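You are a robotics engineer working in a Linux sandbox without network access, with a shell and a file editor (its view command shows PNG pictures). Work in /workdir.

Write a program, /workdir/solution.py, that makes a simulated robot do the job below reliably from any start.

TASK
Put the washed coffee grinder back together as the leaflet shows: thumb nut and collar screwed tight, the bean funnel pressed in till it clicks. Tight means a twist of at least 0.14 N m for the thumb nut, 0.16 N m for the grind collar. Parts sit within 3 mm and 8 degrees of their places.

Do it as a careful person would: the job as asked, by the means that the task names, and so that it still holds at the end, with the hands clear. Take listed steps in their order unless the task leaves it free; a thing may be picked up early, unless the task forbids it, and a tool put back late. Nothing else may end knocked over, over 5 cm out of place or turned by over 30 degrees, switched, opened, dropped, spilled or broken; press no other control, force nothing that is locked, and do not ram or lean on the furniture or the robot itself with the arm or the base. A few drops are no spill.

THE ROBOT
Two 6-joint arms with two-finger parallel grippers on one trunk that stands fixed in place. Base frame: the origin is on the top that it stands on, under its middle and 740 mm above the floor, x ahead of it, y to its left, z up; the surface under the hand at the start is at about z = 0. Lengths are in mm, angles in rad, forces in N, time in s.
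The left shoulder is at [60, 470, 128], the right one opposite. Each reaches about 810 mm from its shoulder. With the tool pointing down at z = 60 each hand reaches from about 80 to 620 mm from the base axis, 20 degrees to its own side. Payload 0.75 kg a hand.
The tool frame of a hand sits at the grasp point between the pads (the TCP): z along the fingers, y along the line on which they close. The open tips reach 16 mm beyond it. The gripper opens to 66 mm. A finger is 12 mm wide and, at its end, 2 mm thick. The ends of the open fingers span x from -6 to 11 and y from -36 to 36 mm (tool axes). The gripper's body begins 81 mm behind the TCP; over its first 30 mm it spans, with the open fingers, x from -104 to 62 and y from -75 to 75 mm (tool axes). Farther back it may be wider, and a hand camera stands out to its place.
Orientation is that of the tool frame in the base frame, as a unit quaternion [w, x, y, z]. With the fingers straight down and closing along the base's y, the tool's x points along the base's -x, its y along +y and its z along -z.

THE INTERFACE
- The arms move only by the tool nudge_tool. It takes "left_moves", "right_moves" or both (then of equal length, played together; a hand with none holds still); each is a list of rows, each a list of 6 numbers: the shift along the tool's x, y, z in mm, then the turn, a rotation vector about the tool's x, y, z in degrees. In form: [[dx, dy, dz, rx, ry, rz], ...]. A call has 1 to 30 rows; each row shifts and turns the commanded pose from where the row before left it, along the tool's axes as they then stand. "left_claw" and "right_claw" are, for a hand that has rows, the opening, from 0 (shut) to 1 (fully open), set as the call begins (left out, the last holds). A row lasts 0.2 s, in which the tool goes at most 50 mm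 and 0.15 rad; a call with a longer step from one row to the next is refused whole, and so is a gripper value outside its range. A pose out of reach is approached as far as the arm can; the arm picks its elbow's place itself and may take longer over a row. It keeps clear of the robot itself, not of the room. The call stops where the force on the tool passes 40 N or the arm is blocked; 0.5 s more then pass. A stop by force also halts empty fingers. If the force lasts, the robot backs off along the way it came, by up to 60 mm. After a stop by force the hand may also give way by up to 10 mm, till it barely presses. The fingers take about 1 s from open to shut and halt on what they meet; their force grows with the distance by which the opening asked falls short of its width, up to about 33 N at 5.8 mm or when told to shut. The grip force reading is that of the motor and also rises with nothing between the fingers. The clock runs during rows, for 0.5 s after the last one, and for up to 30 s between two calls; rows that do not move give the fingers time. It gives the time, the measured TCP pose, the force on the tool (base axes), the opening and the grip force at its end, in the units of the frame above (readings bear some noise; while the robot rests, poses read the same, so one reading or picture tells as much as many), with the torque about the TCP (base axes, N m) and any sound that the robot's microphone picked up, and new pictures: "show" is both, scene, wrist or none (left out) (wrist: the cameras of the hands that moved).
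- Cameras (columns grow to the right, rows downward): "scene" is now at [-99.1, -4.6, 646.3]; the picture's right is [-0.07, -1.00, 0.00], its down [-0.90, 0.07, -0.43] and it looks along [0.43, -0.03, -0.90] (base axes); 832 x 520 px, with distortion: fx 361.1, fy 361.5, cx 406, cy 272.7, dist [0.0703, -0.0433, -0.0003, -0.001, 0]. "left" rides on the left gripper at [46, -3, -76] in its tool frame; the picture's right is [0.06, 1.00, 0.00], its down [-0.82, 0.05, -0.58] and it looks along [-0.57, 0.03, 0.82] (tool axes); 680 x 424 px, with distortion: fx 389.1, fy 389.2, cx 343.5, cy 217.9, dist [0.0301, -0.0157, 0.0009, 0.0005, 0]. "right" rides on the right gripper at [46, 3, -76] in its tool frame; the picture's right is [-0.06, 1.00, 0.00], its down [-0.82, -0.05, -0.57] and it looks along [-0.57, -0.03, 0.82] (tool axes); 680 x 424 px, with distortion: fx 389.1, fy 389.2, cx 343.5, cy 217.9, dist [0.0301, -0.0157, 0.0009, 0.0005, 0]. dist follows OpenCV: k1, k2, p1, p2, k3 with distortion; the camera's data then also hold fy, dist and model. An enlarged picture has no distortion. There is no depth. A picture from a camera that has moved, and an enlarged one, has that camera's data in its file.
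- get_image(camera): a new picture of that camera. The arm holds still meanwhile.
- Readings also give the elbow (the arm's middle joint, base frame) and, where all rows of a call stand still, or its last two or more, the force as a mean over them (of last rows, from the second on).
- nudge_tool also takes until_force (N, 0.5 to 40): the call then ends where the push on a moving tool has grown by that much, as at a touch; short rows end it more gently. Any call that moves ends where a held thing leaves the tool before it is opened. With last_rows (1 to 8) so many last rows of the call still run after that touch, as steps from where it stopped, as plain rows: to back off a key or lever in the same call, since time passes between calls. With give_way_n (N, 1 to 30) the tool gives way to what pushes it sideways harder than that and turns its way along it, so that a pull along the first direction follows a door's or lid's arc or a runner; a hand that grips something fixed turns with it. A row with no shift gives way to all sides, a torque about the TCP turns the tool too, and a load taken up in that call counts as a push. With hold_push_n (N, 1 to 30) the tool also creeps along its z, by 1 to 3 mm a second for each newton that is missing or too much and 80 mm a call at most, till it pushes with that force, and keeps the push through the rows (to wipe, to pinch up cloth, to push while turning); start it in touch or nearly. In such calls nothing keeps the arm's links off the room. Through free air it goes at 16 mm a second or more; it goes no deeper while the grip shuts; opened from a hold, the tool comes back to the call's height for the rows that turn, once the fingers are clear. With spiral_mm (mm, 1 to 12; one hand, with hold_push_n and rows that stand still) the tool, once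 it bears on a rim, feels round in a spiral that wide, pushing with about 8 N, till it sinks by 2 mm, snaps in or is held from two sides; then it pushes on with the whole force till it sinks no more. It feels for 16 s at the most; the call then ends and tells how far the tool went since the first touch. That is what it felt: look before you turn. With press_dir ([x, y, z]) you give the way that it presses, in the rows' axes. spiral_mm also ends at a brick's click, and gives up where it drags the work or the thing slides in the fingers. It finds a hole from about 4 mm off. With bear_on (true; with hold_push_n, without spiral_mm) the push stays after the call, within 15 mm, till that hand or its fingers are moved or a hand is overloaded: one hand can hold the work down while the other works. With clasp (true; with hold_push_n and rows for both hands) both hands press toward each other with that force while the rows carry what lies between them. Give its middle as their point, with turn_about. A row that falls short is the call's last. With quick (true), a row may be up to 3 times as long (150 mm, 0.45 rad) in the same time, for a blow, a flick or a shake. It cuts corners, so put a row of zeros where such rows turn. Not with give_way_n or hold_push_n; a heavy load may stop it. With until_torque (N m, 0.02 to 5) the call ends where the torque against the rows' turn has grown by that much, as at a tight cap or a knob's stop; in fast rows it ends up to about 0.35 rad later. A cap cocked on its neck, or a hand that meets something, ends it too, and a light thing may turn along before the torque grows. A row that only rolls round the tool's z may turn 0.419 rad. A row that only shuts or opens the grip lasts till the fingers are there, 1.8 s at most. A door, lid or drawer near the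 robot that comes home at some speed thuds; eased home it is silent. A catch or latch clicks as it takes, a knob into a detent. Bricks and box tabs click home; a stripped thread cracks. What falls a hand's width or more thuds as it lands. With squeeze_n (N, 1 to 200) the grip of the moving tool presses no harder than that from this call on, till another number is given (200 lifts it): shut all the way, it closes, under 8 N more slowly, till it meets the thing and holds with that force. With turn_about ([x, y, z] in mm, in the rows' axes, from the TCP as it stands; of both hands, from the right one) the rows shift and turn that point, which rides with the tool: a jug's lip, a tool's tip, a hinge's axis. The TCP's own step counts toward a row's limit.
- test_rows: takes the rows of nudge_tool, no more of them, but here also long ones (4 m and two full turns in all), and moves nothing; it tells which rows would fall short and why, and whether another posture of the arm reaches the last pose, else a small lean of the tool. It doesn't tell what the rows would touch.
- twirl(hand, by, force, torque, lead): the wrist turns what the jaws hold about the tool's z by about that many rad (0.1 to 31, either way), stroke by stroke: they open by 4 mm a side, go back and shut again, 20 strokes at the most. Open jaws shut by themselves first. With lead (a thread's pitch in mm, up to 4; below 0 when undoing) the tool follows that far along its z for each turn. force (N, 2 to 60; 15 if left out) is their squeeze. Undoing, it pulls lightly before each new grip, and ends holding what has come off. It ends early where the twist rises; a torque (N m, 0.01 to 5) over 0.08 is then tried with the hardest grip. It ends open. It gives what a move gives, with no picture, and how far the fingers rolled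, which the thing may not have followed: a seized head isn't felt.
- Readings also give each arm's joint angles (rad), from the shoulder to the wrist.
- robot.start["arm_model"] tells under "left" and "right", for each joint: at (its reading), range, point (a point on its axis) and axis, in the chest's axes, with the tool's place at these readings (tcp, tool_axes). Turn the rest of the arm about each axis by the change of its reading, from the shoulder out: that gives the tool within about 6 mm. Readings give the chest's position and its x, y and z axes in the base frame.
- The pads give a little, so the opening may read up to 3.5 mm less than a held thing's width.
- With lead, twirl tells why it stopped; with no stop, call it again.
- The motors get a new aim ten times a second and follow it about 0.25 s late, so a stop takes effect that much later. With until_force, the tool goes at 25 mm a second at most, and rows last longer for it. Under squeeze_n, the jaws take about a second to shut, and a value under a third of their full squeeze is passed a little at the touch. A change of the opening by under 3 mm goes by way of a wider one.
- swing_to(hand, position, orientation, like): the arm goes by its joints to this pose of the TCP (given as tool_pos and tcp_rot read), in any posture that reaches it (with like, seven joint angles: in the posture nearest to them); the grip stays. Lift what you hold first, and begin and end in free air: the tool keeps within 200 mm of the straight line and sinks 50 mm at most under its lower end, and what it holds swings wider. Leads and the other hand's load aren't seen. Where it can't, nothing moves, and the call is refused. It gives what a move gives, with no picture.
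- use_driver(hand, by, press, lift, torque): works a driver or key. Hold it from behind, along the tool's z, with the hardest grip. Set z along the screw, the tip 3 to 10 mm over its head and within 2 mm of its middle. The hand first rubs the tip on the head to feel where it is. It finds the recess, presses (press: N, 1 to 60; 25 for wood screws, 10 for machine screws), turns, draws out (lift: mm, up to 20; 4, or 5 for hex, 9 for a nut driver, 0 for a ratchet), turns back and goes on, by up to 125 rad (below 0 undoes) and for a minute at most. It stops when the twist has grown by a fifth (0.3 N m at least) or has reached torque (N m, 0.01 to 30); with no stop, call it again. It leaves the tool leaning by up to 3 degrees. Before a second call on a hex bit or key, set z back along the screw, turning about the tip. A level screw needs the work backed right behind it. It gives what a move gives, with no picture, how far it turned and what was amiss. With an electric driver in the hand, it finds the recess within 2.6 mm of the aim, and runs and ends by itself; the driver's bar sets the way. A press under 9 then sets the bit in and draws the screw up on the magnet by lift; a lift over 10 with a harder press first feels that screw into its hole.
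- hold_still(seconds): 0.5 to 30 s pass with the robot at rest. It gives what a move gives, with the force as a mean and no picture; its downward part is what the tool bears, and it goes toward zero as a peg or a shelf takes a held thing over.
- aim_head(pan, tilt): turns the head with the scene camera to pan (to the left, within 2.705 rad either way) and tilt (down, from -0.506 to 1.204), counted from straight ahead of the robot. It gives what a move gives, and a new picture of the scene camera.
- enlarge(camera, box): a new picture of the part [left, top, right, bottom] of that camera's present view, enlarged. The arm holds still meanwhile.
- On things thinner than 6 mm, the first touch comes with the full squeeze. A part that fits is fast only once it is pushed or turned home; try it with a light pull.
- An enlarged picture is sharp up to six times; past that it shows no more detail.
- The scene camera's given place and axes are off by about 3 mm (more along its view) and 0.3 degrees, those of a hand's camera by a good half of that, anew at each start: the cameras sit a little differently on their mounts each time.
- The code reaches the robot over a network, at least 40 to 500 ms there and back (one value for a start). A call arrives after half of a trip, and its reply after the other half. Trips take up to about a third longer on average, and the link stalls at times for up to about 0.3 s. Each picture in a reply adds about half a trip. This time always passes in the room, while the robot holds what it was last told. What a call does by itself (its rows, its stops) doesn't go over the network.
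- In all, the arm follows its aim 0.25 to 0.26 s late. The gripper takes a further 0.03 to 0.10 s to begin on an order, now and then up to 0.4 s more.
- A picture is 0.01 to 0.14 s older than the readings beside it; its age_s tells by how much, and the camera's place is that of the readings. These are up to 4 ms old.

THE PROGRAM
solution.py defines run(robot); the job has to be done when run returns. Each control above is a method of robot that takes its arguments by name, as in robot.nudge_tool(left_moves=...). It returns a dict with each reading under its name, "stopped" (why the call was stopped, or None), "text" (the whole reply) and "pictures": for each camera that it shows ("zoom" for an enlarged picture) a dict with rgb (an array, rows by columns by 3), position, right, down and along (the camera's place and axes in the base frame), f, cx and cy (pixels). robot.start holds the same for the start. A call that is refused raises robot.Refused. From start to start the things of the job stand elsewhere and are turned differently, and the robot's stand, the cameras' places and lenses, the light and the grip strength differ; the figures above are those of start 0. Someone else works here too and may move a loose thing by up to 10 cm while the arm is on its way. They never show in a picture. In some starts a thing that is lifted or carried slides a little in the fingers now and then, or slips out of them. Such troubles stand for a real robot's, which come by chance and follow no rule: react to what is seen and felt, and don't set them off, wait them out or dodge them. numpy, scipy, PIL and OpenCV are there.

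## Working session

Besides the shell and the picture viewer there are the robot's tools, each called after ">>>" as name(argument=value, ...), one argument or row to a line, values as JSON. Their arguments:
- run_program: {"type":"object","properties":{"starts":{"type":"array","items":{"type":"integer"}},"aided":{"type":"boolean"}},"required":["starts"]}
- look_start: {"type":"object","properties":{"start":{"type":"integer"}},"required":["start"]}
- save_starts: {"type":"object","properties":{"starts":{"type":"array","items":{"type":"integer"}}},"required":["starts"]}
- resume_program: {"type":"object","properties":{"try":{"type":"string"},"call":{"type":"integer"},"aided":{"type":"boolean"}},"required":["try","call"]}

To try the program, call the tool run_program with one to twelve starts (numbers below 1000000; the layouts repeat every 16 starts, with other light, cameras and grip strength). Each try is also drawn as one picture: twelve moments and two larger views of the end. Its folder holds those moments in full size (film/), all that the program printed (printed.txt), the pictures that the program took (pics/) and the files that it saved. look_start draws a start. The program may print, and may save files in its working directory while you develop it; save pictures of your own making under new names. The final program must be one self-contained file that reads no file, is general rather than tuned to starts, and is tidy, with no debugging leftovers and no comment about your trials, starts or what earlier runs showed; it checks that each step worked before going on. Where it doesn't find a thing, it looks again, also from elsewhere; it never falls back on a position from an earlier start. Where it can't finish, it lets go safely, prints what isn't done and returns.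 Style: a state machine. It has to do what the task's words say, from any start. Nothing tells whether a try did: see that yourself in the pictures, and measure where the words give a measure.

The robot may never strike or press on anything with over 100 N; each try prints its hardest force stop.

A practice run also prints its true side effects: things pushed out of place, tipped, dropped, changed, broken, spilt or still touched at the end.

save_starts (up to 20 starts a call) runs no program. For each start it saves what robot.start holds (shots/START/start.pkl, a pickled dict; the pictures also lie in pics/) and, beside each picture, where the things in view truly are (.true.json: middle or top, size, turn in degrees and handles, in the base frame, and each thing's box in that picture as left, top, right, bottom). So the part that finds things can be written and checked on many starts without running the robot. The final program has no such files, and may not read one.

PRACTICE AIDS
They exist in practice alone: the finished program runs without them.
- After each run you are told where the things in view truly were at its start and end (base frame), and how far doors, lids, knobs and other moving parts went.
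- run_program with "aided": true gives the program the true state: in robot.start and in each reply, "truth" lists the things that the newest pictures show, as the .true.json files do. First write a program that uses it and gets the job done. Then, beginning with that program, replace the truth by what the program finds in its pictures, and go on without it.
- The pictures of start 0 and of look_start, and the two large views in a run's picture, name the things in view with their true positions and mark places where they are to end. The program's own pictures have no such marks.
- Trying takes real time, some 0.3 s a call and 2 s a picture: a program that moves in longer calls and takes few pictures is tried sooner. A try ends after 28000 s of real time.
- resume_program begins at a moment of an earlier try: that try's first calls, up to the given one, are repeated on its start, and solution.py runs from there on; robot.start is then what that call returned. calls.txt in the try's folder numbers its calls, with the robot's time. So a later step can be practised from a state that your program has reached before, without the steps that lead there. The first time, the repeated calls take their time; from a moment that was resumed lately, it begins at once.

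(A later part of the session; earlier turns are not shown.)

```bash
cd /workdir && cat src/j_job.py
```

```text
# ---------------------------------------------------------------- the job

HEAD_POSES = [(0, 0.97), (0.3, 0.85), (-0.3, 0.85)]
MOST_TROUBLES = 7
MOST_LOOKS = 12
ROLL_LIMIT = 2.85
FINGERS = (0, 0, 11)


class Job:
    """The state machine: every state is a method that returns the next one."""

    def __init__(self, robot):
        self.rig = Rig(robot)
        self.todo = list(PARTS)
        self.arm = self.rig.arms[0]
        self.uncalibrated = list(self.rig.arms)
        self.grip = self.rest = self.places = None
        self.surveyed = False
        self.looks, self.turn = 0, 0.0
        self.begin_part()

    def begin_part(self):
        self.troubles = self.attempts = 0
        self.screwed, self.tight = 0.0, False

    @property
    def part(self):
        return self.todo[0]

    def run(self):
        state = self.choose
        while state:
            try:
                state = state()
            except (Trouble, self.rig.robot.Refused) as trouble:
                print("Trouble:", trouble)
                self.troubles += 1
                state = self.recover if self.todo and self.troubles < MOST_TROUBLES + 3 else None
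        if self.todo:
            print("Not done:", ", ".join(part.name for part in self.todo))
        else:
            print("The grinder is put together.")

    def choose(self):
        if not self.todo or self.troubles >= MOST_TROUBLES:
            return self.finish
        if not self.surveyed or self.part in self.missing():
            return self.survey
        return self.inspect if self.rig.carrier[self.part] is BODY else self.plan

    def finish(self):
        for arm in self.rig.arms:
            self.park(arm)

    # Ways through the room.

    def within_reach(self, arm, tool):
        """The pose, leaning about the fingertips as far as the arm needs it to."""
        heading = arm.heading(tool[:3, 3])
        for lean in np.arange(0, 45) * DEG:
            leaning = about(apply(tool, FINGERS), lean * np.array([np.sin(heading), -np.cos(heading), 0])) @ tool
            if in_range(self.rig.joints_for(arm, leaning)):
                return leaning
        raise Trouble("a pose is out of reach")

    def travel(self, arm, tool):
        rig, load = self.rig, self.rig.held(arm)
        points = hand_points(round(arm.gap))
        if load:
            points = np.vstack([points, apply(rig.belief[load], part_points(load))])
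        room = Room(rig, arm)
        way = room.way_to(rig.joints_for(arm, tool), points)
        if way is None and room.clearance([arm.joints], points) < 30:
            rig.drive(arm, room.way_out(points), pace=8)
            way = room.way_to(rig.joints_for(arm, tool), points)
        if way is None:
            raise Trouble("there is no clear way")
        rig.drive(arm, way, pace=20 if load else 45)

    def rise(self, by, pace=12):
        self.rig.slide(self.arm, self.within_reach(self.arm, raised(self.rig.tool(self.arm), by)), pace)

    def park(self, arm):
        tool = shift(*arm.shoulder[:2], 0) @ shift(200, -50 * arm.sign, 300) @ downward(-0.2 * arm.sign)
        if norm(self.rig.tool(arm)[:3, 3] - tool[:3, 3]) > 40:
            self.travel(arm, tool)

    def use(self, arm):
        self.park(self.rig.other(arm))
        self.arm = arm

    def use_nearer_arm(self):
        place = self.rig.where(self.part)[:3, 3]
        self.use(min(self.rig.arms, key=lambda arm: norm(arm.shoulder - place)))

    # Finding out where things are.

    def missing(self):
        return [part for part in self.todo if part not in self.rig.carrier]

    def find(self, view, parts):
        find_parts(self.rig, view, parts, fallen=self.part if self.troubles else None)

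    def survey(self):
        """Looks over the whole table with the head's camera."""
        rig = self.rig
        for arm in rig.arms:
            self.park(arm)
        rig.aim_head(*HEAD_POSES[0 if BODY in rig.carrier else self.troubles % len(HEAD_POSES)])
        view = rig.wide_view(TABLE)
        if not (BODY in rig.carrier and self.follow_grinder(view) or find_body(rig, view)):
            raise Trouble("the grinder is not in sight")
        if not find_leaflet(rig, rig.overview):
            find_leaflet(rig, view)
        for part in self.todo:
            if part in rig.carrier and rig.is_gone(view, part):
                rig.forget(part)
        if self.troubles and self.part not in rig.carrier:
            find_on_seat(rig, view, self.part)
        self.find(view, self.missing())
        self.places, self.looks, self.surveyed = places_to_search(rig, view), 0, True
        return self.calibrate

    def follow_grinder(self, view):
        return self.rig.follow(view, BODY, standing(6, 3), 0.45)

    def watch_grinder(self):
        """Looks with the head's camera whether the grinder still stands where it did."""
        rig = self.rig
        view = rig.close_view(apply(rig.where(BODY), (0, 0, 70)))
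        rig.prepare(view, [BODY])
        in_sight = len(visible_edges(view, BODY.shape, rig.where(BODY))) > 220
        if in_sight and not self.follow_grinder(view) and rig.is_gone(view, BODY):
            raise Trouble("the grinder is not where it was seen")

    def calibrate(self):
        """Each hand looks at its fingers and at the grinder, to learn where it truly is."""
        if not self.uncalibrated:
            return self.seek
        rig, arm = self.rig, self.uncalibrated[0]
        self.use(arm)
        shaft = apply(rig.where(BODY), (SHAFT_X, 0, 260))
        for swing, back, gap in ((0.0, 130, FULL_GAP), (0.7 * arm.sign, 100, 36)):
            tool = shift(*shaft) @ rot_z(arm.heading(shaft) - swing) @ shift(-back, 0, 0) @ downward(0)
            beyond = max(0, norm((tool[:3, 3] - arm.shoulder)[:2]) - 490)
            tool = shift(*beyond * unit((arm.shoulder - tool[:3, 3]) * (1, 1, 0))) @ tool
            if not rig.locate(self.look_from(self.within_reach(arm, tool), gap), BODY):
                raise Trouble("the grinder is not where it was seen")
        self.uncalibrated.pop(0)
        return self.calibrate

    def seek(self):
        """Looks with a hand's camera for the parts that the head's camera did not show."""
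        rig, places = self.rig, self.places
        if not self.missing() or not len(places) or self.looks == MOST_LOOKS:
            if self.part in self.missing():
                raise Trouble("the " + self.part.name + " is not to be found")
            return self.choose
        seeds = places[::max(1, len(places) // 300)]
        gaps = norm(places[:, :2] - seeds[:, None, :2], axis=2)
        gaps = gaps[((gaps < 50) @ places[:, 3]).argmax()]
        spots, self.places = places[gaps < 80, :3], places[gaps > 40]
        self.looks += 1
        for _, arm, tool in cheapest((cost, arm, tool) for arm in rig.arms
                                     for cost, tool in Room(rig, arm).viewpoints(spots[::3], 250)[:1])[:1]:
            self.use(arm)
            view = self.look_from(tool, FULL_GAP)
            rig.locate(view, BODY)
            self.find(view, self.missing())
            rig.prepare(view)
            near = norm(self.places[:, :3] - view.pose[:3, 3], axis=1) < 380
            self.places = self.places[~(near & view.sees(self.places[:, :3]))]
        return self.seek

    def look_from(self, tool, gap):
        rig, arm = self.rig, self.arm
        if abs(arm.gap - gap) > 1:
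            rig.set_gap(arm, gap)
        self.travel(arm, tool)
        view = rig.hand_view(arm)
        rig.check_camera(arm, view)
        return view

    # Picking a part up.

    def plan(self):
        """Chooses the hand and its grip; another good one after each trouble."""
        options = Planner(self.rig, self.part).options(1.2)
        if not options:
            raise Trouble("no hand can take the " + self.part.name)
        good = [option for option in options if option[0] < options[0][0] + 1]
        _, arm, self.grip, self.rest = good[3 * self.troubles % len(good)]
        self.use(arm)
        return self.approach

    def grasp_pose(self, rise=0.0):
        return self.rig.where(self.part) @ self.grip.backed(rise)

    def viewpoint(self, near):
        """A pose from which the hand sees the part; another one after each trouble."""
        spots = apply(self.rig.where(self.part), part_points(self.part))
        options = Room(self.rig, self.arm).viewpoints(spots, 165 + self.part.radius, near)
        if not options:
            raise Trouble("the hand cannot get a view of the " + self.part.name)
        return options[min(2 * self.troubles, len(options) - 1)][1]

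    def find_anew(self, view, part):
        self.rig.forget(part)
        self.find(view, [part])
        if part not in self.rig.carrier:
            raise Trouble("the " + part.name + " is not where it was seen")

    def has_moved(self, view):
        """Finds the part in a hand's view; True if it is not as it was when the grip was chosen."""
        rig, part = self.rig, self.part
        before = rig.where(part)
        if not rig.follow(view, part, standing(6, 6 if has_heading(part, before) else 0, before)):
            self.find_anew(view, part)
        if has_fallen(before):
            rig.read_ends(view, part)
        if part.period and part is not CHUTE:
            rig.read_turn(view, part)
        change = to_twist(inv(before) @ rig.where(part))
        return norm(change[:3]) > 10 or norm(change[3:]) > 5 * DEG

    def approach(self):
        """Looks at the part and its neighbours from close by."""
        rig, arm = self.rig, self.arm
        view = self.look_from(self.viewpoint(self.grasp_pose()), self.grip.opening)
        moved = self.has_moved(view)
        for other in self.todo[1:]:
            near = other in rig.carrier and norm((rig.where(other) - rig.where(self.part))[:3, 3]) < 200
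            if near and rig.is_gone(view, other):
                self.find_anew(view, other)
                moved = True
        if moved:
            self.plan()
        return self.hover if self.arm is arm else self.approach

    def hover(self):
        """Brings the open fingers over the part, and looks once more."""
        if not self.has_moved(self.look_from(self.grasp_pose(self.grip.rise), self.grip.opening)):
            return self.take
        self.attempts += 1
        if self.attempts > 4:
            raise Trouble("the " + self.part.name + " is seen differently each time")
        return self.plan

    def gripping(self):
        return max(0.6, self.grip.hold.width - 4.5) < self.arm.gap < self.grip.hold.width + 2.5

    def take(self):
        rig, arm, part, grip = self.rig, self.arm, self.part, self.grip
        rig.settle(arm, self.grasp_pose(grip.rise - 3), PAD, level=1.2, height=3)
        rig.settle(arm, self.grasp_pose(), PAD, level=1.2, height=0.9)
        rig.bear(arm)
        rig.set_gap(arm, 0, part.squeeze)
        if not self.gripping():
            raise Trouble("the fingers did not close on the " + part.name)
        rig.hand_over(part, arm, spread([1, 0.7, 0.7], [1, 1.5, 2 if part.period else 0.01], grip.pose))
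        squared = about(PAD, 0.7 * grip.skew) @ rig.belief[part]
        centred = inv(about(PAD, 0.3 * grip.skew)) @ inv(grip.square)
        rig.belief.values[part] = shift(0, centred[1, 3] - squared[1, 3], 0) @ squared
        self.rise(30, pace=15)
        self.attempts = 0
        self.sight_part(turn=True)
        return self.carry if self.rest is None else self.set_down

    def look_in_hand(self):
        """A view of the held part, and whether it shows how the part lies between the fingers."""
        rig, arm, part = self.rig, self.arm, self.part
        view = rig.hand_view(arm)
        if not self.gripping():
            raise Trouble("the " + part.name + " is not in the hand")
        pads = inv(rig.belief[part]) @ shift(*PAD)
        rig.belief.loosen(part, spread([0.3, 0.1, 0.3], [0.2, 0.5, 0.2], pads))
        play = spread([3, 0.5, 3], [1.5, 8, 1.5], pads) + spread(0, [0, 0, 3 if part.period else 0])
        return view, rig.follow(view, part, play, 0.25)

    def sight_part(self, turn=False):
        view, seen = self.look_in_hand()
        if not seen:
            raise Trouble("the " + self.part.name + " does not lie right in the hand")
        if turn and self.part.period and self.part is not CHUTE:
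            self.rig.read_turn(view, self.part)
        return view

    def set_down(self):
        """Stands the held part on the table."""
        rig, arm, part = self.rig, self.arm, self.part
        self.travel(arm, self.within_reach(arm, raised(self.rest @ inv(rig.belief[part]), 30)))
        self.look_in_hand()
        rig.settle(arm, raised(self.rest @ inv(rig.belief[part]), 5), rig.belief[part][:3, 3], level=3, height=2)
        rig.slide(arm, raised(self.rest @ inv(rig.belief[part]), -1.5), pace=4, free=False)
        rig.set_gap(arm, self.grip.opening)
        rig.note(part, upright(rig.where(part)), standing(2 + 8 * tilt_of(self.rest), 3 if part.period else 0))
        self.rise(self.grip.rise + 15)
        if not rig.locate(rig.hand_view(arm), part):
            raise Trouble("the " + part.name + " does not stand where it was put")
        return self.choose

    # Putting it in.

    def seat_pose(self, height, x=0.0, y=0.0):
        """The tool's pose that has the held part over its seat at a height, shifted by x and y."""
        rig, part = self.rig, self.part
        return rig.where(BODY) @ shift(x, y, 0) @ part.seat_at(height, self.turn) @ inv(rig.belief[part])

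    def hold_over(self, height, x, level, within, tries):
        """Brings the held part to a height over its seat, shifted by x."""
        underside = self.rig.belief[self.part][:3, 3]
        self.rig.settle(self.arm, self.seat_pose(height, x), underside, level, within, tries, pace=8)

    def on_grinder(self):
        return inv(self.rig.where(BODY)) @ self.rig.where(self.part)

    def height(self):
        return self.on_grinder()[2, 3]

    def aside(self):
        return norm((self.on_grinder() - self.part.seat)[:2, 3])

    def carry(self):
        rig, arm, part = self.rig, self.arm, self.part
        self.watch_grinder()
        options = seat_options(Room(rig, arm, [part]), part, inv(rig.belief[part]), self.grip.hold.width)
        if not options:
            raise Trouble("the " + part.name + " cannot be put in as it is held")
        self.turn = options[0][1]
        self.travel(arm, self.seat_pose(part.approach, part.standoff))
        return self.align

    def sight_grinder(self, view):
        """Finds the grinder in a view, also by the parts put in last if it shows too little of itself."""
        seen = False
        for thing in [BODY] + PARTS[:PARTS.index(self.part)][:-3:-1]:
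            if not seen or self.doubt() > 0.5:
                seen |= self.rig.locate(view, thing, 0.45)
        return seen

    def doubt(self):
        """How far off sideways the part may be from where it is believed to be over the grinder."""
        return np.sqrt(np.linalg.eigvalsh(self.rig.belief.scatter(self.on_grinder)[:2, :2]).max())

    def sight(self):
        rig = self.rig
        seen = self.sight_grinder(self.sight_part())
        if not seen:
            rig.belief.loosen(self.arm.side, np.diag((4 * OFFSET_DRIFT) ** 2))
        if not seen or self.doubt() > 0.6:
            view = rig.close_view(rig.where(self.part)[:3, 3])
            seen |= self.sight_grinder(view)
            rig.locate(view, self.part)
        if not seen:
            raise Trouble("the grinder is not where it was seen")

    def align(self):
        """Brings the held part right over its guide, looking twice on the way down."""
        part = self.part
        self.sight()
        self.hold_over(part.approach, part.standoff, level=2, within=8, tries=3)
        self.hold_over(part.entry + 9, part.standoff, level=2, within=3, tries=2)
        self.sight()
        self.hold_over(part.entry + 5, 0, level=0.6, within=2.5, tries=8)
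        return self.insert if self.aside() < 3 else self.blocked

    def lower(self, rockings):
        """Lowers the held part toward where it is let go, rocking it where it catches."""
        rig, arm, lowest = self.rig, self.arm, self.part.release
        height, stalls = self.height(), 0
        while height > lowest + 1 and stalls <= rockings and self.aside() < 5 and not (stalls and self.is_in(2.5)):
            goal = max(lowest - 1 - stalls, height - 7)
            if stalls:
                ring = [(0.7 + 0.8 * stalls) * np.array([np.cos(a), np.sin(a)]) for a in np.arange(12) * PI / 3]
                path = [rig.joints_for(arm, self.seat_pose(goal, *aside)) for aside in ring + [(0, 0)]]
            else:
                path = rig.straight(arm, self.seat_pose(goal))
            rig.drive(arm, path, pace=4, free=False)
            before, height = height, self.height()
            stalls = 0 if before - height > 2.5 else stalls + 1

    def is_in(self, slack=3.5):
        """Whether the part has entered its guide, so that it must not be pulled out again."""
        return self.aside() < 5 and self.height() < min(self.part.release + slack, self.part.entry - 0.8)

    def insert(self):
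        rig, part = self.rig, self.part
        rig.latched &= part is not FUNNEL
        # Rocking the lid could lever the funnel out of its catch.
        self.lower(max(0, self.attempts - 1) if part is LID else 3)
        if self.needs_click() and self.aside() < 3 and (part is FUNNEL or self.height() < part.entry + 5):
            return self.click_in
        return self.let_go if self.is_in() or part is FUNNEL and rig.latched else self.blocked

    def needs_click(self):
        return self.part in (FUNNEL, GUARD, LID) and not self.rig.latched

    def click_in(self):
        """Presses the funnel, a little harder each time, till its catch is heard."""
        for depth in (3, 7, 12, 18):
            self.rig.slide(self.arm, self.seat_pose(self.height() - depth), pace=3, free=False)
            if self.rig.latched:
                return self.let_go
        self.rig.bear(self.arm)
        return self.blocked

    def blocked(self):
        self.attempts += 1
        if self.attempts > 3:
            raise Trouble("the " + self.part.name + " does not go in")
        self.rise(max(3, self.part.approach - self.height()), pace=6)
        self.rig.belief.loosen(self.part, spread(1.5, [3, 3, 3 if self.part.period else 0]))
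        self.sight_part(turn=self.attempts == 2)
        return self.carry

    def expect_seated(self):
        """Notes the part where it should be once it is in its guide and let go."""
        part, height = self.part, self.part.seat[2, 3]
        if part.thread and not self.tight:
            height = max(height, part.release - self.screwed * part.thread.pitch)
        self.rig.note(part, part.seat_at(height), spread([0.4, 0.4, 1], [1, 1, 2 if part.period else 0]), BODY)

    def let_go(self):
        # The least pull would draw the funnel out of its catch.
        self.rig.bear(self.arm, 4 if self.part is FUNNEL else 0)
        self.rig.set_gap(self.arm, self.grip.hold.width + min(10, self.part.spare + 1))
        self.attempts, self.screwed, self.tight = 0, 0.0, False
        self.expect_seated()
        self.rise(self.grip.rise + 5, pace=8)
        return self.reach_thread if self.part.thread else self.press_seal if self.part is SEAL else self.check

    def over_shaft(self, height, ahead=0.0):
        """The tool's pose with the fingertips on the shaft's axis at a height, as upright as reach allows."""
        tips = apply(self.rig.where(BODY), (SHAFT_X, 0, height))
        return self.within_reach(self.arm, shift(*tips) @ downward(self.arm.heading(tips)) @ shift(ahead, 0, -15.5))

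    def press_seal(self):
        """Presses the seal flat into the collar with the fingertips."""
        rig, top = self.rig, SEAL.seat[2, 3] + SEAL.height
        self.use_nearer_arm()
        if not self.sight_grinder(self.look_from(self.over_shaft(top + 45, -PAD[0]), 38)):
            raise Trouble("the grinder is not where it was seen")
        rig.settle(self.arm, self.over_shaft(top + 27, -PAD[0]), FINGERS, level=1, height=3)
        rig.slide(self.arm, self.over_shaft(top - 1, -PAD[0]), pace=4, free=False)
        self.expect_seated()
        self.rise(30, pace=8)
        return self.check

    # Screwing it tight.

    def rolling_pose(self, rise=0.0):
        """The tool's pose on the screwed part's axis, wound back for a stroke."""
        rig, arm = self.rig, self.arm
        tool = self.over_shaft(self.height() + self.part.thread.tips + rise)
        return rig.tool(arm, np.r_[rig.joints_for(arm, tool)[:5], -arm.sign * ROLL_LIMIT])

    def stroke_left(self):
        return ROLL_LIMIT - self.arm.sign * self.arm.aim[5]

    def free_run(self):
        """How far the part can surely be turned before it meets its seat."""
        part = self.part
        return 2 * PI * ((part.release - part.seat[2, 3]) / part.thread.pitch - 0.4 - self.screwed)

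    def turn_part(self, by, **options):
        arm, part, before = self.arm, self.part, self.arm.joints[5]
        ran = self.rig.roll(arm, by, **options)
        turns = arm.sign * (arm.joints[5] - before) / (2 * PI)
        self.screwed += turns
        self.rig.belief.values[part] = part.seat_at(max(part.seat[2, 3], self.height() - turns * part.thread.pitch))
        return ran

    def reach_thread(self):
        """Brings the nearer hand over the part that sits on its thread."""
        rig, part = self.rig, self.part
        self.use_nearer_arm()
        self.grip = Grip(part, part.holds[0])
        view = self.look_from(self.rolling_pose(self.grip.rise), self.grip.opening)
        if not (self.sight_grinder(view) and self.sight_seated(view) and self.sits_right()):
            raise Trouble("the " + part.name + " is not on its thread")
        rig.settle(self.arm, self.rolling_pose(self.grip.rise - 3), FINGERS, level=1, height=3)
        return self.regrip

    def regrip(self):
        rig, arm, part = self.rig, self.arm, self.part
        if self.free_run() < -6 * PI:
            self.screwed = 0.0
            raise Trouble("the " + part.name + " does not get tight")
        rig.settle(arm, self.rolling_pose(), FINGERS, level=1, height=1.5, tries=4)
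        if not self.screwed:
            rig.bear(arm)
        rig.set_gap(arm, 0, part.thread.squeeze)
        if not self.gripping():
            raise Trouble("the fingers did not close on the " + part.name)
        rig.bear(arm, part.thread.pitch + 1 if self.screwed else 7)
        if not self.holds_only_part():
            return self.slacken
        return self.catch_thread if not self.screwed else self.screw if self.free_run() > 1 else self.tighten

    def hand_height(self):
        return apply(self.rig.tool(self.arm), FINGERTIP[0])[2]

    def holds_only_part(self):
        """Whether the fingertips are well on the part, and clear of what is under it."""
        return 1.5 < self.hand_height() - self.height() < self.part.height - 4

    def slacken(self):
        self.attempts += 1
        if self.attempts > 5:
            raise Trouble("the fingers get no good hold on the " + self.part.name)
        return self.wind_back

    def catch_thread(self):
        """Turns the part while bearing on it; it misses its thread if the hand drifts upward."""
        for push in (10, 13, 0):
            before = self.hand_height()
            ran = self.turn_part(1.3, until_torque=self.part.thread.tight)
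            if self.hand_height() < before + 0.6:
                return self.screw if ran else self.tighten
            self.screwed = 0.0
            self.expect_seated()
            self.rig.bear(self.arm, push)
        return self.slacken

    def screw(self):
        """Runs the part down its thread for one stroke."""
        self.attempts, stroke = 0, min(self.stroke_left() - 0.2, self.free_run())
        return self.wind_back if self.turn_part(stroke, until_torque=self.part.thread.tight) else self.tighten

    def wind_back(self):
        self.rig.set_gap(self.arm, self.grip.hold.width + 12)
        if not self.rig.roll(self.arm, self.stroke_left() - 2 * ROLL_LIMIT):
            raise Trouble("the hand cannot turn back")
        return self.regrip

    def tighten(self):
        """Turns on step by step, till the part is felt to withstand well over the twist asked for."""
        rig, arm, tight = self.rig, self.arm, self.part.thread.tight
        felt = [0.0, tight]
        while not (felt[-1] > 3 * tight and felt[-2] > tight) and sum(twist > 1.5 * tight for twist in felt) < 8:
            loose = felt[-1] < 0.6 * tight
            if self.stroke_left() < (0.6 if loose else 0) or not self.holds_only_part():
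                return self.wind_back
            self.turn_part(0.2 if loose else 0.04)
            felt.append(rig.twist(arm))
        print("The", self.part.name, "withstands %.2f N m." % np.median(felt[-3:]))
        self.tight = True
        rig.set_gap(arm, self.grip.hold.width + 12)
        self.expect_seated()
        self.rise(self.grip.rise + 5, pace=8)
        rig.belief.loosen(BODY, standing(0.7, 0.4))
        self.watch_grinder()
        return self.check

    # Checking, and putting right.

    def sight_seated(self, view):
        play = spread([2.5, 2.5, 7], [5, 5, 4 if self.part.period else 0])
        return self.rig.follow(view, self.part, play, self.part.clarity - 0.05)

    def sits_right(self):
        part, seated = self.part, self.part.seat[2, 3]
        highest = part.release if part.thread and not self.tight else seated
        level = tilt_of(self.on_grinder()) < 6 * DEG
        return level and self.aside() < 2.5 and seated - part.leeway < self.height() < highest + part.leeway

    def verify(self, view):
        """Whether a hand's view shows the part in its place, with the funnel in its catch."""
        rig, part = self.rig, self.part
        if not self.sight_grinder(view):
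            view = rig.close_view(rig.where(part)[:3, 3])
            self.sight_grinder(view)
        if not self.sight_seated(view):
            rig.forget(part)
            raise Trouble("the " + part.name + " is not to be seen in its place")
        return self.sits_right() and not self.needs_click()

    def check(self):
        """Looks whether the part has come to sit in its place."""
        if not self.verify(self.rig.hand_view(self.arm)):
            raise Trouble("the " + self.part.name + " does not sit right")
        return self.tick_off

    def inspect(self):
        """Takes a second look at the part on the grinder, and takes it off again if it sits badly."""
        self.use_nearer_arm()
        self.expect_seated()
        right = self.verify(self.look_from(self.viewpoint(None), FULL_GAP))
        if right and (self.tight or not self.part.thread):
            return self.tick_off
        self.tight = False
        if self.part.thread and (right or self.is_in()):
            return self.reach_thread
        return self.press_seal if self.part is SEAL and self.aside() < 4 else self.plan

    def tick_off(self):
        print("The", self.todo.pop(0).name, "is in place.")
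        self.begin_part()
        return self.choose

    def recover(self):
        """Frees the hand after a trouble, so that the table can be looked over anew."""
        rig, arm = self.rig, self.arm
        self.surveyed, self.attempts = False, 0
        for side in ("left", "right"):
            rig.belief.loosen(side, np.diag(OFFSET_DRIFT ** 2))
        part = rig.held(arm)
        if part and self.gripping():
            return self.let_go if self.is_in() else self.put_back
        rig.forget(part)
        if self.grip and rig.tool(arm)[2, 3] < 330:
            rig.set_gap(arm, max(arm.gap, self.grip.hold.width + 8))
            self.rise(self.grip.rise + 15, pace=8)
        return self.choose

    def put_back(self):
        """Chooses a free spot for the held part."""
        rig, arm, part = self.rig, self.arm, self.part
        if self.aside() < 30:
            self.rise(max(3, part.approach - self.height()), pace=4)
        planner = Planner(rig, part)
        options = cheapest(option for spot in planner.free_spots()
                           for option in rest_options(planner.rooms[arm], self.grip, spot))
        if not options:
            raise Trouble("there is no room to put the " + part.name + " down")
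        self.rest = options[0][1]
        return self.set_down


def run(robot):
    Job(robot).run()
```

```bash
cd /workdir && cat src/a_geom.py src/d_models.py src/e_belief.py
```

```text
"""Puts the washed coffee grinder back together with two arms.

Lengths are in mm and angles in rad.  Poses are 4x4 matrices.  Parts and the
grinder are located by fitting their edges to the pictures; the hands are then
steered by what their own cameras see.
"""
import functools
import itertools
import re

import cv2
import numpy as np
from scipy.spatial.transform import Rotation

# ---------------------------------------------------------------- poses

PI = np.pi
DEG = PI / 180
inv = np.linalg.inv
norm = np.linalg.norm


def pose(rot=None, pos=(0, 0, 0)):
    out = np.eye(4)
    if rot is not None:
        out[:3, :3] = rot
    out[:3, 3] = pos
    return out


def shift(x, y, z):
    return pose(None, (x, y, z))


def rot_x(a):
    c, s = np.cos(a), np.sin(a)
    return np.array([[1, 0, 0, 0], [0, c, -s, 0], [0, s, c, 0], [0, 0, 0, 1.0]])


def rot_y(a):
    c, s = np.cos(a), np.sin(a)
    return np.array([[c, 0, s, 0], [0, 1, 0, 0], [-s, 0, c, 0], [0, 0, 0, 1.0]])


def rot_z(a):
    c, s = np.cos(a), np.sin(a)
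    return np.array([[c, -s, 0, 0], [s, c, 0, 0], [0, 0, 1, 0], [0, 0, 0, 1.0]])


def from_twist(v):
    """Pose from a shift and a rotation vector."""
    return pose(cv2.Rodrigues(np.asarray(v[3:], float))[0], v[:3])


def to_twist(t):
    return np.r_[t[:3, 3], Rotation.from_matrix(t[:3, :3]).as_rotvec()]


def skew(v):
    return np.array([[0, -v[2], v[1]], [v[2], 0, -v[0]], [-v[1], v[0], 0.0]])


def adjoint(t):
    """Carries small twists from the frame t into its parent frame."""
    rot = t[:3, :3]
    return np.block([[rot, skew(t[:3, 3]) @ rot], [np.zeros((3, 3)), rot]])


def apply(t, points):
    return np.asarray(points, float) @ t[:3, :3].T + t[:3, 3]


def unit(v):
    return v / np.maximum(norm(v, axis=-1, keepdims=True), 1e-9)


def wrap(a, period=2 * PI):
    return (a + period / 2) % period - period / 2


def yaw_of(t):
    return np.arctan2(t[1, 0] - t[0, 1], t[0, 0] + t[1, 1])


def tilt_of(t):
    return np.arccos(np.clip(t[2, 2], -1, 1))


def spread(shifts, turns, about=None):
    """Covariance of a twist from its deviations (mm, degrees) in the frame `about`."""
    cov = np.diag(np.r_[np.broadcast_to(shifts, 3), np.broadcast_to(turns, 3) * DEG] ** 2)
    return cov if about is None else adjoint(about) @ cov @ adjoint(about).T


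# ---------------------------------------------------------------- the grinder and its parts
# The grinder's frame lies on the table under its middle, x toward its back.  A part's
# frame lies in the middle of its underside.

SHAFT_X, CUP_X, FRONT_X = 35.1, -63.2, -15.0
COLUMN_TOP, HOLDER_TOP, NOTCH_FLOOR, STUD_TOP = 155.0, 177.0, 168.0, 198.0


def around(shape, count):
    return [(shape, rot_z(2 * PI * k / count)) for k in range(count)]


def holder_rim(radius, z):
    """One half of the sixteen-sided rim of the burr holder, from notch to notch."""
    corner, last = radius / np.cos(PI / 16), 3 * PI / 8
    end = np.array([5.7, (radius - 5.7 * np.cos(last)) / np.sin(last), z])
    corners = [(corner * np.cos(a), corner * np.sin(a), z) for a in (np.arange(6) - 2.5) * PI / 8]
    return [end * (1, -1, 1), *corners, end]


def make_holder():
    outer = holder_rim(24.55, HOLDER_TOP)
    notches = [[p, (p[0], p[1], NOTCH_FLOOR)] for p in (outer[0], outer[-1])]
    rim = Lines(outer, holder_rim(23.25, HOLDER_TOP), holder_rim(22.45, 175.95), *notches)
    wall = box((22.5, 24.5), (-4.7, 4.7), (NOTCH_FLOOR, 176.2), drawn=False)
    well = Lathe([(22.5, COLUMN_TOP), (22.5, NOTCH_FLOOR), (24.5, NOTCH_FLOOR), (24.5, COLUMN_TOP)])
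    shaft = Lines(*[[(x, y, COLUMN_TOP), (x, y, 183)] for x, y, _ in square(3.93, 0)[:4]])
    return Group(*around(rim, 2), *[w for k, w in enumerate(around(wall, 16)) if k % 8 != 4],
                 Cover(well), shaft, box((-4, 4), (-4, 4), (COLUMN_TOP, 185), drawn=False),
                 Lathe([(2.95, 186, 0), (2.95, 196.3, 0), (1.95, STUD_TOP), (0, STUD_TOP)]))


def make_body():
    rails = [box((-23.4, FRONT_X), (-22.5, 22.5), (95.7, 99.3))]
    for side in (-1, 1):
        rails += [box((-23.4, -20.8), (13.55 * side, 22.5 * side), (99.3, 129.6)),
                  box((-20.8, FRONT_X), (19.1 * side, 22.5 * side), (99.3, 129.6))]
    outlet = [(-15.3, y, 128.7 + 9.15 * z / 8.15) for y, z, _ in square(8.15, 0)]
    label = [(47.5 + 36 * x, -60.4, 59.7 + 19.8 * z) for x, z, _ in square(1, 0)]
    cup_ring = Lathe([(31.95, 14, 0), (31.95, 25.3), (36.2, 25.3), (36.2, 14, 0)], outline=False)
    return Group(box((-115, 115), (-70, 70), (1, 14), 3),
                 box((FRONT_X, 110.15), (-60.1, 60.1), (15, COLUMN_TOP), 8.67),
                 (cup_ring, shift(CUP_X, 0, 0)), (make_holder(), shift(SHAFT_X, 0, 0)),
                 Lines(outlet, label), *rails)


def make_wheel():
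    spoke = Lines(*[[(10, y, 9), (18.5, y, 9)] for y in (-0.9, 0.9)])
    return Group(Lathe([(21.05, 0), (21.05, 9), (19.4, 9), (19.4, 0, 0)]),
                 Lathe([(9, 0, 0), (9, 9), (0, 9)], outline=False), Lines(square(4.27, 9)),
                 *around(spoke, 8))


def make_chute():
    def slab(outline):
        return Block(*[[(x, y, z) for y, z in outline] for x in (-11.9, 11.9)], 1.7)

    return Group(box((-18, 18), (23.5, 27), (0, 44)),
                 slab([(23.5, 15.8), (23.5, 40.4), (-13, 35), (-27, 25.9), (-27, 13), (-7.4, 13)]),
                 slab([(-27, 0), (-7.4, 0), (-7.4, 15), (-27, 15)]))


def make_fingers(gap):
    """The edges of the fingers that the hand's camera sees."""
    paths = []
    for side in (-1, 1):
        low, high, outer, low_root, high_root, outer_root = [
            (x, side * (gap / 2 + y), z) for x, y, z in (
                (-1.3, -0.1, 15.5), (8.6, -0.1, 15.5), (8.6, 1.5, 15.5),
                (-15.3, 3.6, -25), (16.2, 4.3, -25), (16.7, 19.2, -25))]
        paths += [[low_root, low, high, outer, outer_root], [high, high_root]]
    return Lines(*paths)


def finger_cover(gap):
    """What the fingers hide, with a rim to spare."""
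    def finger(side):
        y = gap / 2
        return Block([(x, side * (y + d), 16.5) for x, d in ((-2, -0.8), (9.6, -0.8), (9.6, 2), (-2, 2))],
                     [(x, side * (y + d), -62) for x, d in ((-30, 6), (25, 6), (25, 38), (-30, 38))],
                     drawn=False)

    return Group(finger(-1), finger(1))


class Thing:
    """Something on the table: the shape that cameras see, and a hull to keep clear of.

    clarity: the share of its edges that a picture has to show.
    """

    def __init__(self, name, shape, hull, radius, height, clarity=0.4):
        self.name, self.shape, self.hull = name, shape, hull
        self.radius, self.height, self.clarity = radius, height, clarity


BODY = Thing("grinder body", make_body(), Group(
    box((-115, 115), (-70, 70), (0, 14)), box((FRONT_X, 110), (-60, 60), (0, COLUMN_TOP)),
    box((-23.4, FRONT_X), (-22.5, 22.5), (95, 130)), (post(36.2, 0, 25.3), shift(CUP_X, 0, 0)),
    (Group(post(24.6, 0, HOLDER_TOP), post(4, 0, STUD_TOP)), shift(SHAFT_X, 0, 0))), 135, STUD_TOP)
SHEET = [(-85, -207, 0), (-85, 207, 0), (56, 207, 266), (56, -207, 266)]
LEAFLET = Thing("leaflet", Block(SHEET, np.add(SHEET, (1, 0, -0.5))), Block(
    *[[(-96, y, 0), (43, y, 266), (96, y, 0)] for y in (-210, 210)]), 232, 266)


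FULL_GAP = 66.0
TURNS = np.arange(24) * PI / 12
LEANS = np.array([-40, -30, -20, -10, 0, 8, 16, 24, 32, 40, 48, 54]) * DEG
SKEWS = [(a * DEG, b * DEG) for a in (0, -10, 10, -18, 18) for b in (0, -10, 10)]


class Hold:
    """Where the fingers take a part.

    width: of the part between them.  tips: the fingertips' height on it.  spot: their middle,
    ahead of and beside its axis.  turns, leans, skews: how the hand may stand to it.
    seats: whether the part can be put in while held so.
    """

    def __init__(self, width, tips, spot=(0, 0), turns=TURNS, leans=LEANS, skews=SKEWS[:1], seats=True):
        self.width, self.tips, self.spot, self.seats = width, tips, spot, seats
        self.turns, self.leans, self.skews = turns, leans, skews


def wall_holds(width, tips, radius):
    return [Hold(width, tips, (0, side * radius)) for side in (1, -1)]


class Thread:
    """pitch: mm a turn.  tight: the twist asked for, in N m.  squeeze, tips: the hold for turning."""

    def __init__(self, pitch, tight, squeeze, tips):
        self.pitch, self.tight, self.squeeze, self.tips = pitch, tight, squeeze, tips


class Part(Thing):
    """A part's looks and place, and how it is held and put there.

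    approach, entry, release: heights of its underside where it is brought, where it meets its
    guide and where it is let go.  standoff: how far in front of its place it is brought.
    period: the turn after which a keyed part fits again.  spare: room for each open finger.
    tint: its shade, redness and yellowness against the table.
    leeway: how far above or below its seat it may seem to be when it is in place.
    sides: how it may lie if it has fallen over, each as a direction that then points down
    and a point that then touches the table.
    """

    def __init__(self, name, shape, radius, height, seat, entry, release, holds, tint, approach=None,
                 standoff=0.0, period=None, thread=None, spare=9.0, squeeze=200, hull=None, sides=(),
                 clarity=0.4, leeway=3.0):
        super().__init__(name, shape, hull or post(radius, 0, height), radius, height, clarity)
        self.seat = shift(SHAFT_X, 0, seat) if np.isscalar(seat) else seat
        self.entry, self.release, self.approach = entry, release, approach or entry + 20
        self.holds, self.period, self.spare, self.tint = holds, period, spare, tint
        self.thread, self.squeeze, self.standoff, self.leeway = thread, squeeze, standoff, leeway
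        self.points = shape.edges(np.array([300, 200, -300.0]), 6.0)[:, :3]
        self.rests = [np.eye(4)] + [self.lying(unit(np.array(down)), touch) for down, touch in sides]

    def lying(self, down, touch):
        middle = np.array([0, 0, self.height / 2])
        turn = unit(np.cross(down, (0, 0, -1))) * np.arccos(-down[2])
        return from_twist(np.r_[0, 0, down @ (touch - middle), turn]) @ shift(*-middle)

    def seat_at(self, height, turn=0.0):
        return shift(0, 0, height - self.seat[2, 3]) @ self.seat @ rot_z(turn)


CUP = Part("dosing cup", Lathe([(0, 0), (26.5, 0), (28.3, 0.8, 0), (29, 2.6, 0), (29, 62), (27.9, 62),
                                (27.9, 3), (0, 3)]),
           29, 62, shift(CUP_X, 0, 16), entry=25.3, release=16, approach=40, holds=[Hold(58, 40)],
           tint=(-0.65, 0, 0), sides=[((1, 0, 0), (29, 0, 0))])
CHUTE = Part("grounds chute", make_chute(), 32, 44, shift(-43, 0, 99.3) @ rot_z(-PI / 2),
             entry=129.6, release=99.3, approach=165, standoff=-9, period=2 * PI, tint=(-1.45, 0, 0),
             holds=[Hold(23.8, 18, turns=[PI / 2], leans=LEANS[3:], skews=SKEWS),
                    Hold(23.8, 18, turns=[-PI / 2], leans=LEANS[:6], skews=SKEWS),
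                    Hold(36, 24, (25.2, 0), [PI / 2], LEANS[:3], SKEWS, seats=False),
                    Hold(36, 24, (-25.2, 0), [-PI / 2], LEANS[6:], SKEWS, seats=False),
                    Hold(54, 8, turns=[0, PI], seats=False)],
             hull=Group(box((-18, 18), (23.5, 27), (0, 44)), box((-12, 12), (-27, 24), (0, 40))),
             sides=[((0, 1, 0), (0, 27, 0)), ((8, -1, 0), (18, 23.5, 0)), ((-8, -1, 0), (-18, 23.5, 0))])
WHEEL = Part("sweeper wheel", make_wheel(), 21, 9, 155, entry=STUD_TOP, release=177,
             holds=[Hold(42.1, 2)], period=PI / 2, tint=(-0.3, 0, 0), leeway=6)
CONE = Part("cone burr", Group(Lathe([(14.4, 0), (14.1, 8.9, 0), (10, 22), (0, 22)]),
                               Lines(square(4.33, 22))),
            14.4, 22, 164, entry=STUD_TOP, release=173, holds=[Hold(28.6, 3.5)], period=PI / 2,
            tint=(-0.45, 0, 0), clarity=0.3, leeway=6,
            sides=[((13, 0, 4), (14.1, 0, 8.9)), ((30, 0, 1), (14.4, 0, 0))])
NUT = Part("thumb nut", Lathe([(12.6, 0), (12.9, 12, 0), (12.5, 14), (3.25, 14), (3.25, 0), (12.6, 0)]),
           12.8, 14, 186, entry=STUD_TOP, release=192, holds=[Hold(25, 2.5)],
           thread=Thread(1.0, 0.14, 30, 5.5), tint=(-0.85, 0.25, 0.95), leeway=5,
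           sides=[((1, 0, 0), (12.8, 0, 0))])
RING = Part("ring burr", Group(Lathe([(21.9, 0), (21.9, 23), (16.5, 23), (16.4, 0), (21.9, 0)]),
                               *around(box((21, 24.85), (-4.45, 4.45), (0.5, 7.9)), 2)),
            24.9, 23, shift(SHAFT_X, 0, NOTCH_FLOOR) @ rot_z(PI / 2), entry=HOLDER_TOP, release=169,
            approach=215, holds=[Hold(43.8, 13)], period=PI, tint=(-0.8, 0.6, 0),
            sides=[((0, 1, 0), (0, 21.9, 0))])
COLLAR = Part("grind collar", Lathe([(29.4, 0), (29.4, 54), (26.7, 54), (26.7, 34.6, 0), (17.9, 34.6),
                                     (17.9, 24.5), (25, 24.5, 0), (25, 0), (29.4, 0)]),
              29.4, 54, 161, entry=HOLDER_TOP, release=170, approach=215, holds=[Hold(58.8, 24)],
              thread=Thread(3.0, 0.16, 20, 32), tint=(-1.7, 0, 0), sides=[((1, 0, 0), (29.4, 0, 0))])
SEAL = Part("silicone seal", Lathe([(25.1, 0), (25.1, 9), (17.9, 9), (17.9, 0), (25.1, 0)]), 25.1, 9,
            195.8, entry=215, release=213, holds=wall_holds(7.2, 3.5, 21.5), squeeze=8, spare=7,
            tint=(-0.7, 0.6, 0.9))
FUNNEL = Part("bean funnel",
              Group(Lathe([(25, 0), (25, 16, 0), (34, 16), (34, 28), (55.2, 52), (55.2, 80)], False),
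                    Lathe([(52.6, 80), (52.6, 52, 0), (31, 28, 0), (31, 20), (21, 20), (21, 0)],
                          False, False)),
              55.2, 80, 205, entry=215, release=205, holds=wall_holds(2.6, 60, 53.9), tint=(-0.7, 0, 0),
              hull=Group(post(25, 0, 16), post(34, 16, 28), post(34, 28, 52, 55.2),
                         *around(box((48, 55.2), (-23, 23), (52, 80)), 8)),
              sides=[((52, 0, -30.2), (25, 0, 0))])
GUARD = Part("finger guard", Group(Lathe([(29.8, 0), (29.8, 5), (25.4, 5), (25.4, 0)]),
                                   Lathe([(16, 0), (16, 5), (7, 5, 0), (7, 53.5), (0, 55)])),
             29.8, 55, 225, entry=236, release=227, approach=298, holds=[Hold(14, 41)], tint=(-1.6, 0, 0),
             hull=Group(post(29.8, 0, 5), post(7, 0, 55)), sides=[((48.5, 0, 22.8), (29.8, 0, 5))])
LID = Part("funnel lid", Lathe([(49, 0), (52, 7.5, 0), (57, 7.5), (56.85, 11.4), (10.7, 11.4, 0),
                                (10.7, 30.5), (0, 31)]),
           57, 31, 277, entry=285, release=281.5, holds=[Hold(21, 15)], tint=(-1.7, 0, 0),
           hull=Group(post(57, 0, 11.6), post(10.7, 0, 31)))
PARTS = [CUP, CHUTE, WHEEL, CONE, NUT, RING, COLLAR, SEAL, FUNNEL, GUARD, LID]


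# ---------------------------------------------------------------- what is known, and how well

def nudged(value, step):
    return value @ from_twist(step) if value.ndim == 2 else value + step


class Belief:
    """Named estimates (poses, or offsets of six joints) with one common covariance."""

    def __init__(self):
        self.values, self.slots, self.cov = {}, {}, np.zeros((0, 0))
        self.used = set()

    def __getitem__(self, name):
        self.used.add(name)
        return self.values[name]

    def put(self, name, value, cov):
        if name not in self.slots:
            self.slots[name] = slice(len(self.cov), len(self.cov) + 6)
            self.cov = np.pad(self.cov, (0, 6))
        slot = self.slots[name]
        self.cov[slot] = self.cov[:, slot] = 0
        self.values[name], self.cov[slot, slot] = value, cov

    def loosen(self, name, cov):
        self.cov[self.slots[name], self.slots[name]] += cov

    def slope(self, measure):
        """The pose that `measure` gives, and how it changes with every estimate."""
        self.used = set()
        at = measure()
        back, slope = inv(at), np.zeros((6, len(self.cov)))
        for name in list(self.used):
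            kept = self.values[name]
            for k, step in enumerate(np.eye(6) * 1e-4):
                self.values[name] = nudged(kept, step)
                change = (back @ measure()) / 1e-4
                slope[:, self.slots[name].start + k] = change[[0, 1, 2, 2, 0, 1], [3, 3, 3, 1, 2, 0]]
            self.values[name] = kept
        return at, slope

    def scatter(self, measure):
        slope = self.slope(measure)[1]
        return slope @ self.cov @ slope.T

    def derive(self, name, measure, cov):
        """Replaces an estimate by a pose made from others, whose errors it shares."""
        at, slope = self.slope(measure)
        cross, slot = slope @ self.cov, self.slots[name]
        self.cov[slot], self.cov[:, slot] = cross, cross.T
        self.values[name], self.cov[slot, slot] = at, cross @ slope.T + cov

    def learn(self, measure, found, before, after):
        """Takes in that `measure` was found at a pose, which narrowed `before` to `after`."""
        kept, step = dict(self.values), np.zeros(len(self.cov))
        noise = before - self.scatter(measure)
        for _ in range(3):
            at, slope = self.slope(measure)
            total = slope @ self.cov @ slope.T + noise
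            gain = self.cov @ slope.T @ inv(total)
            step = gain @ (to_twist(inv(at) @ found) + slope @ step)
            self.values = {name: nudged(kept[name], step[slot]) for name, slot in self.slots.items()}
        left = inv(inv(total) + inv(after) - inv(before))
        self.cov -= gain @ (total - left) @ gain.T
        self.cov = (self.cov + self.cov.T) / 2
```

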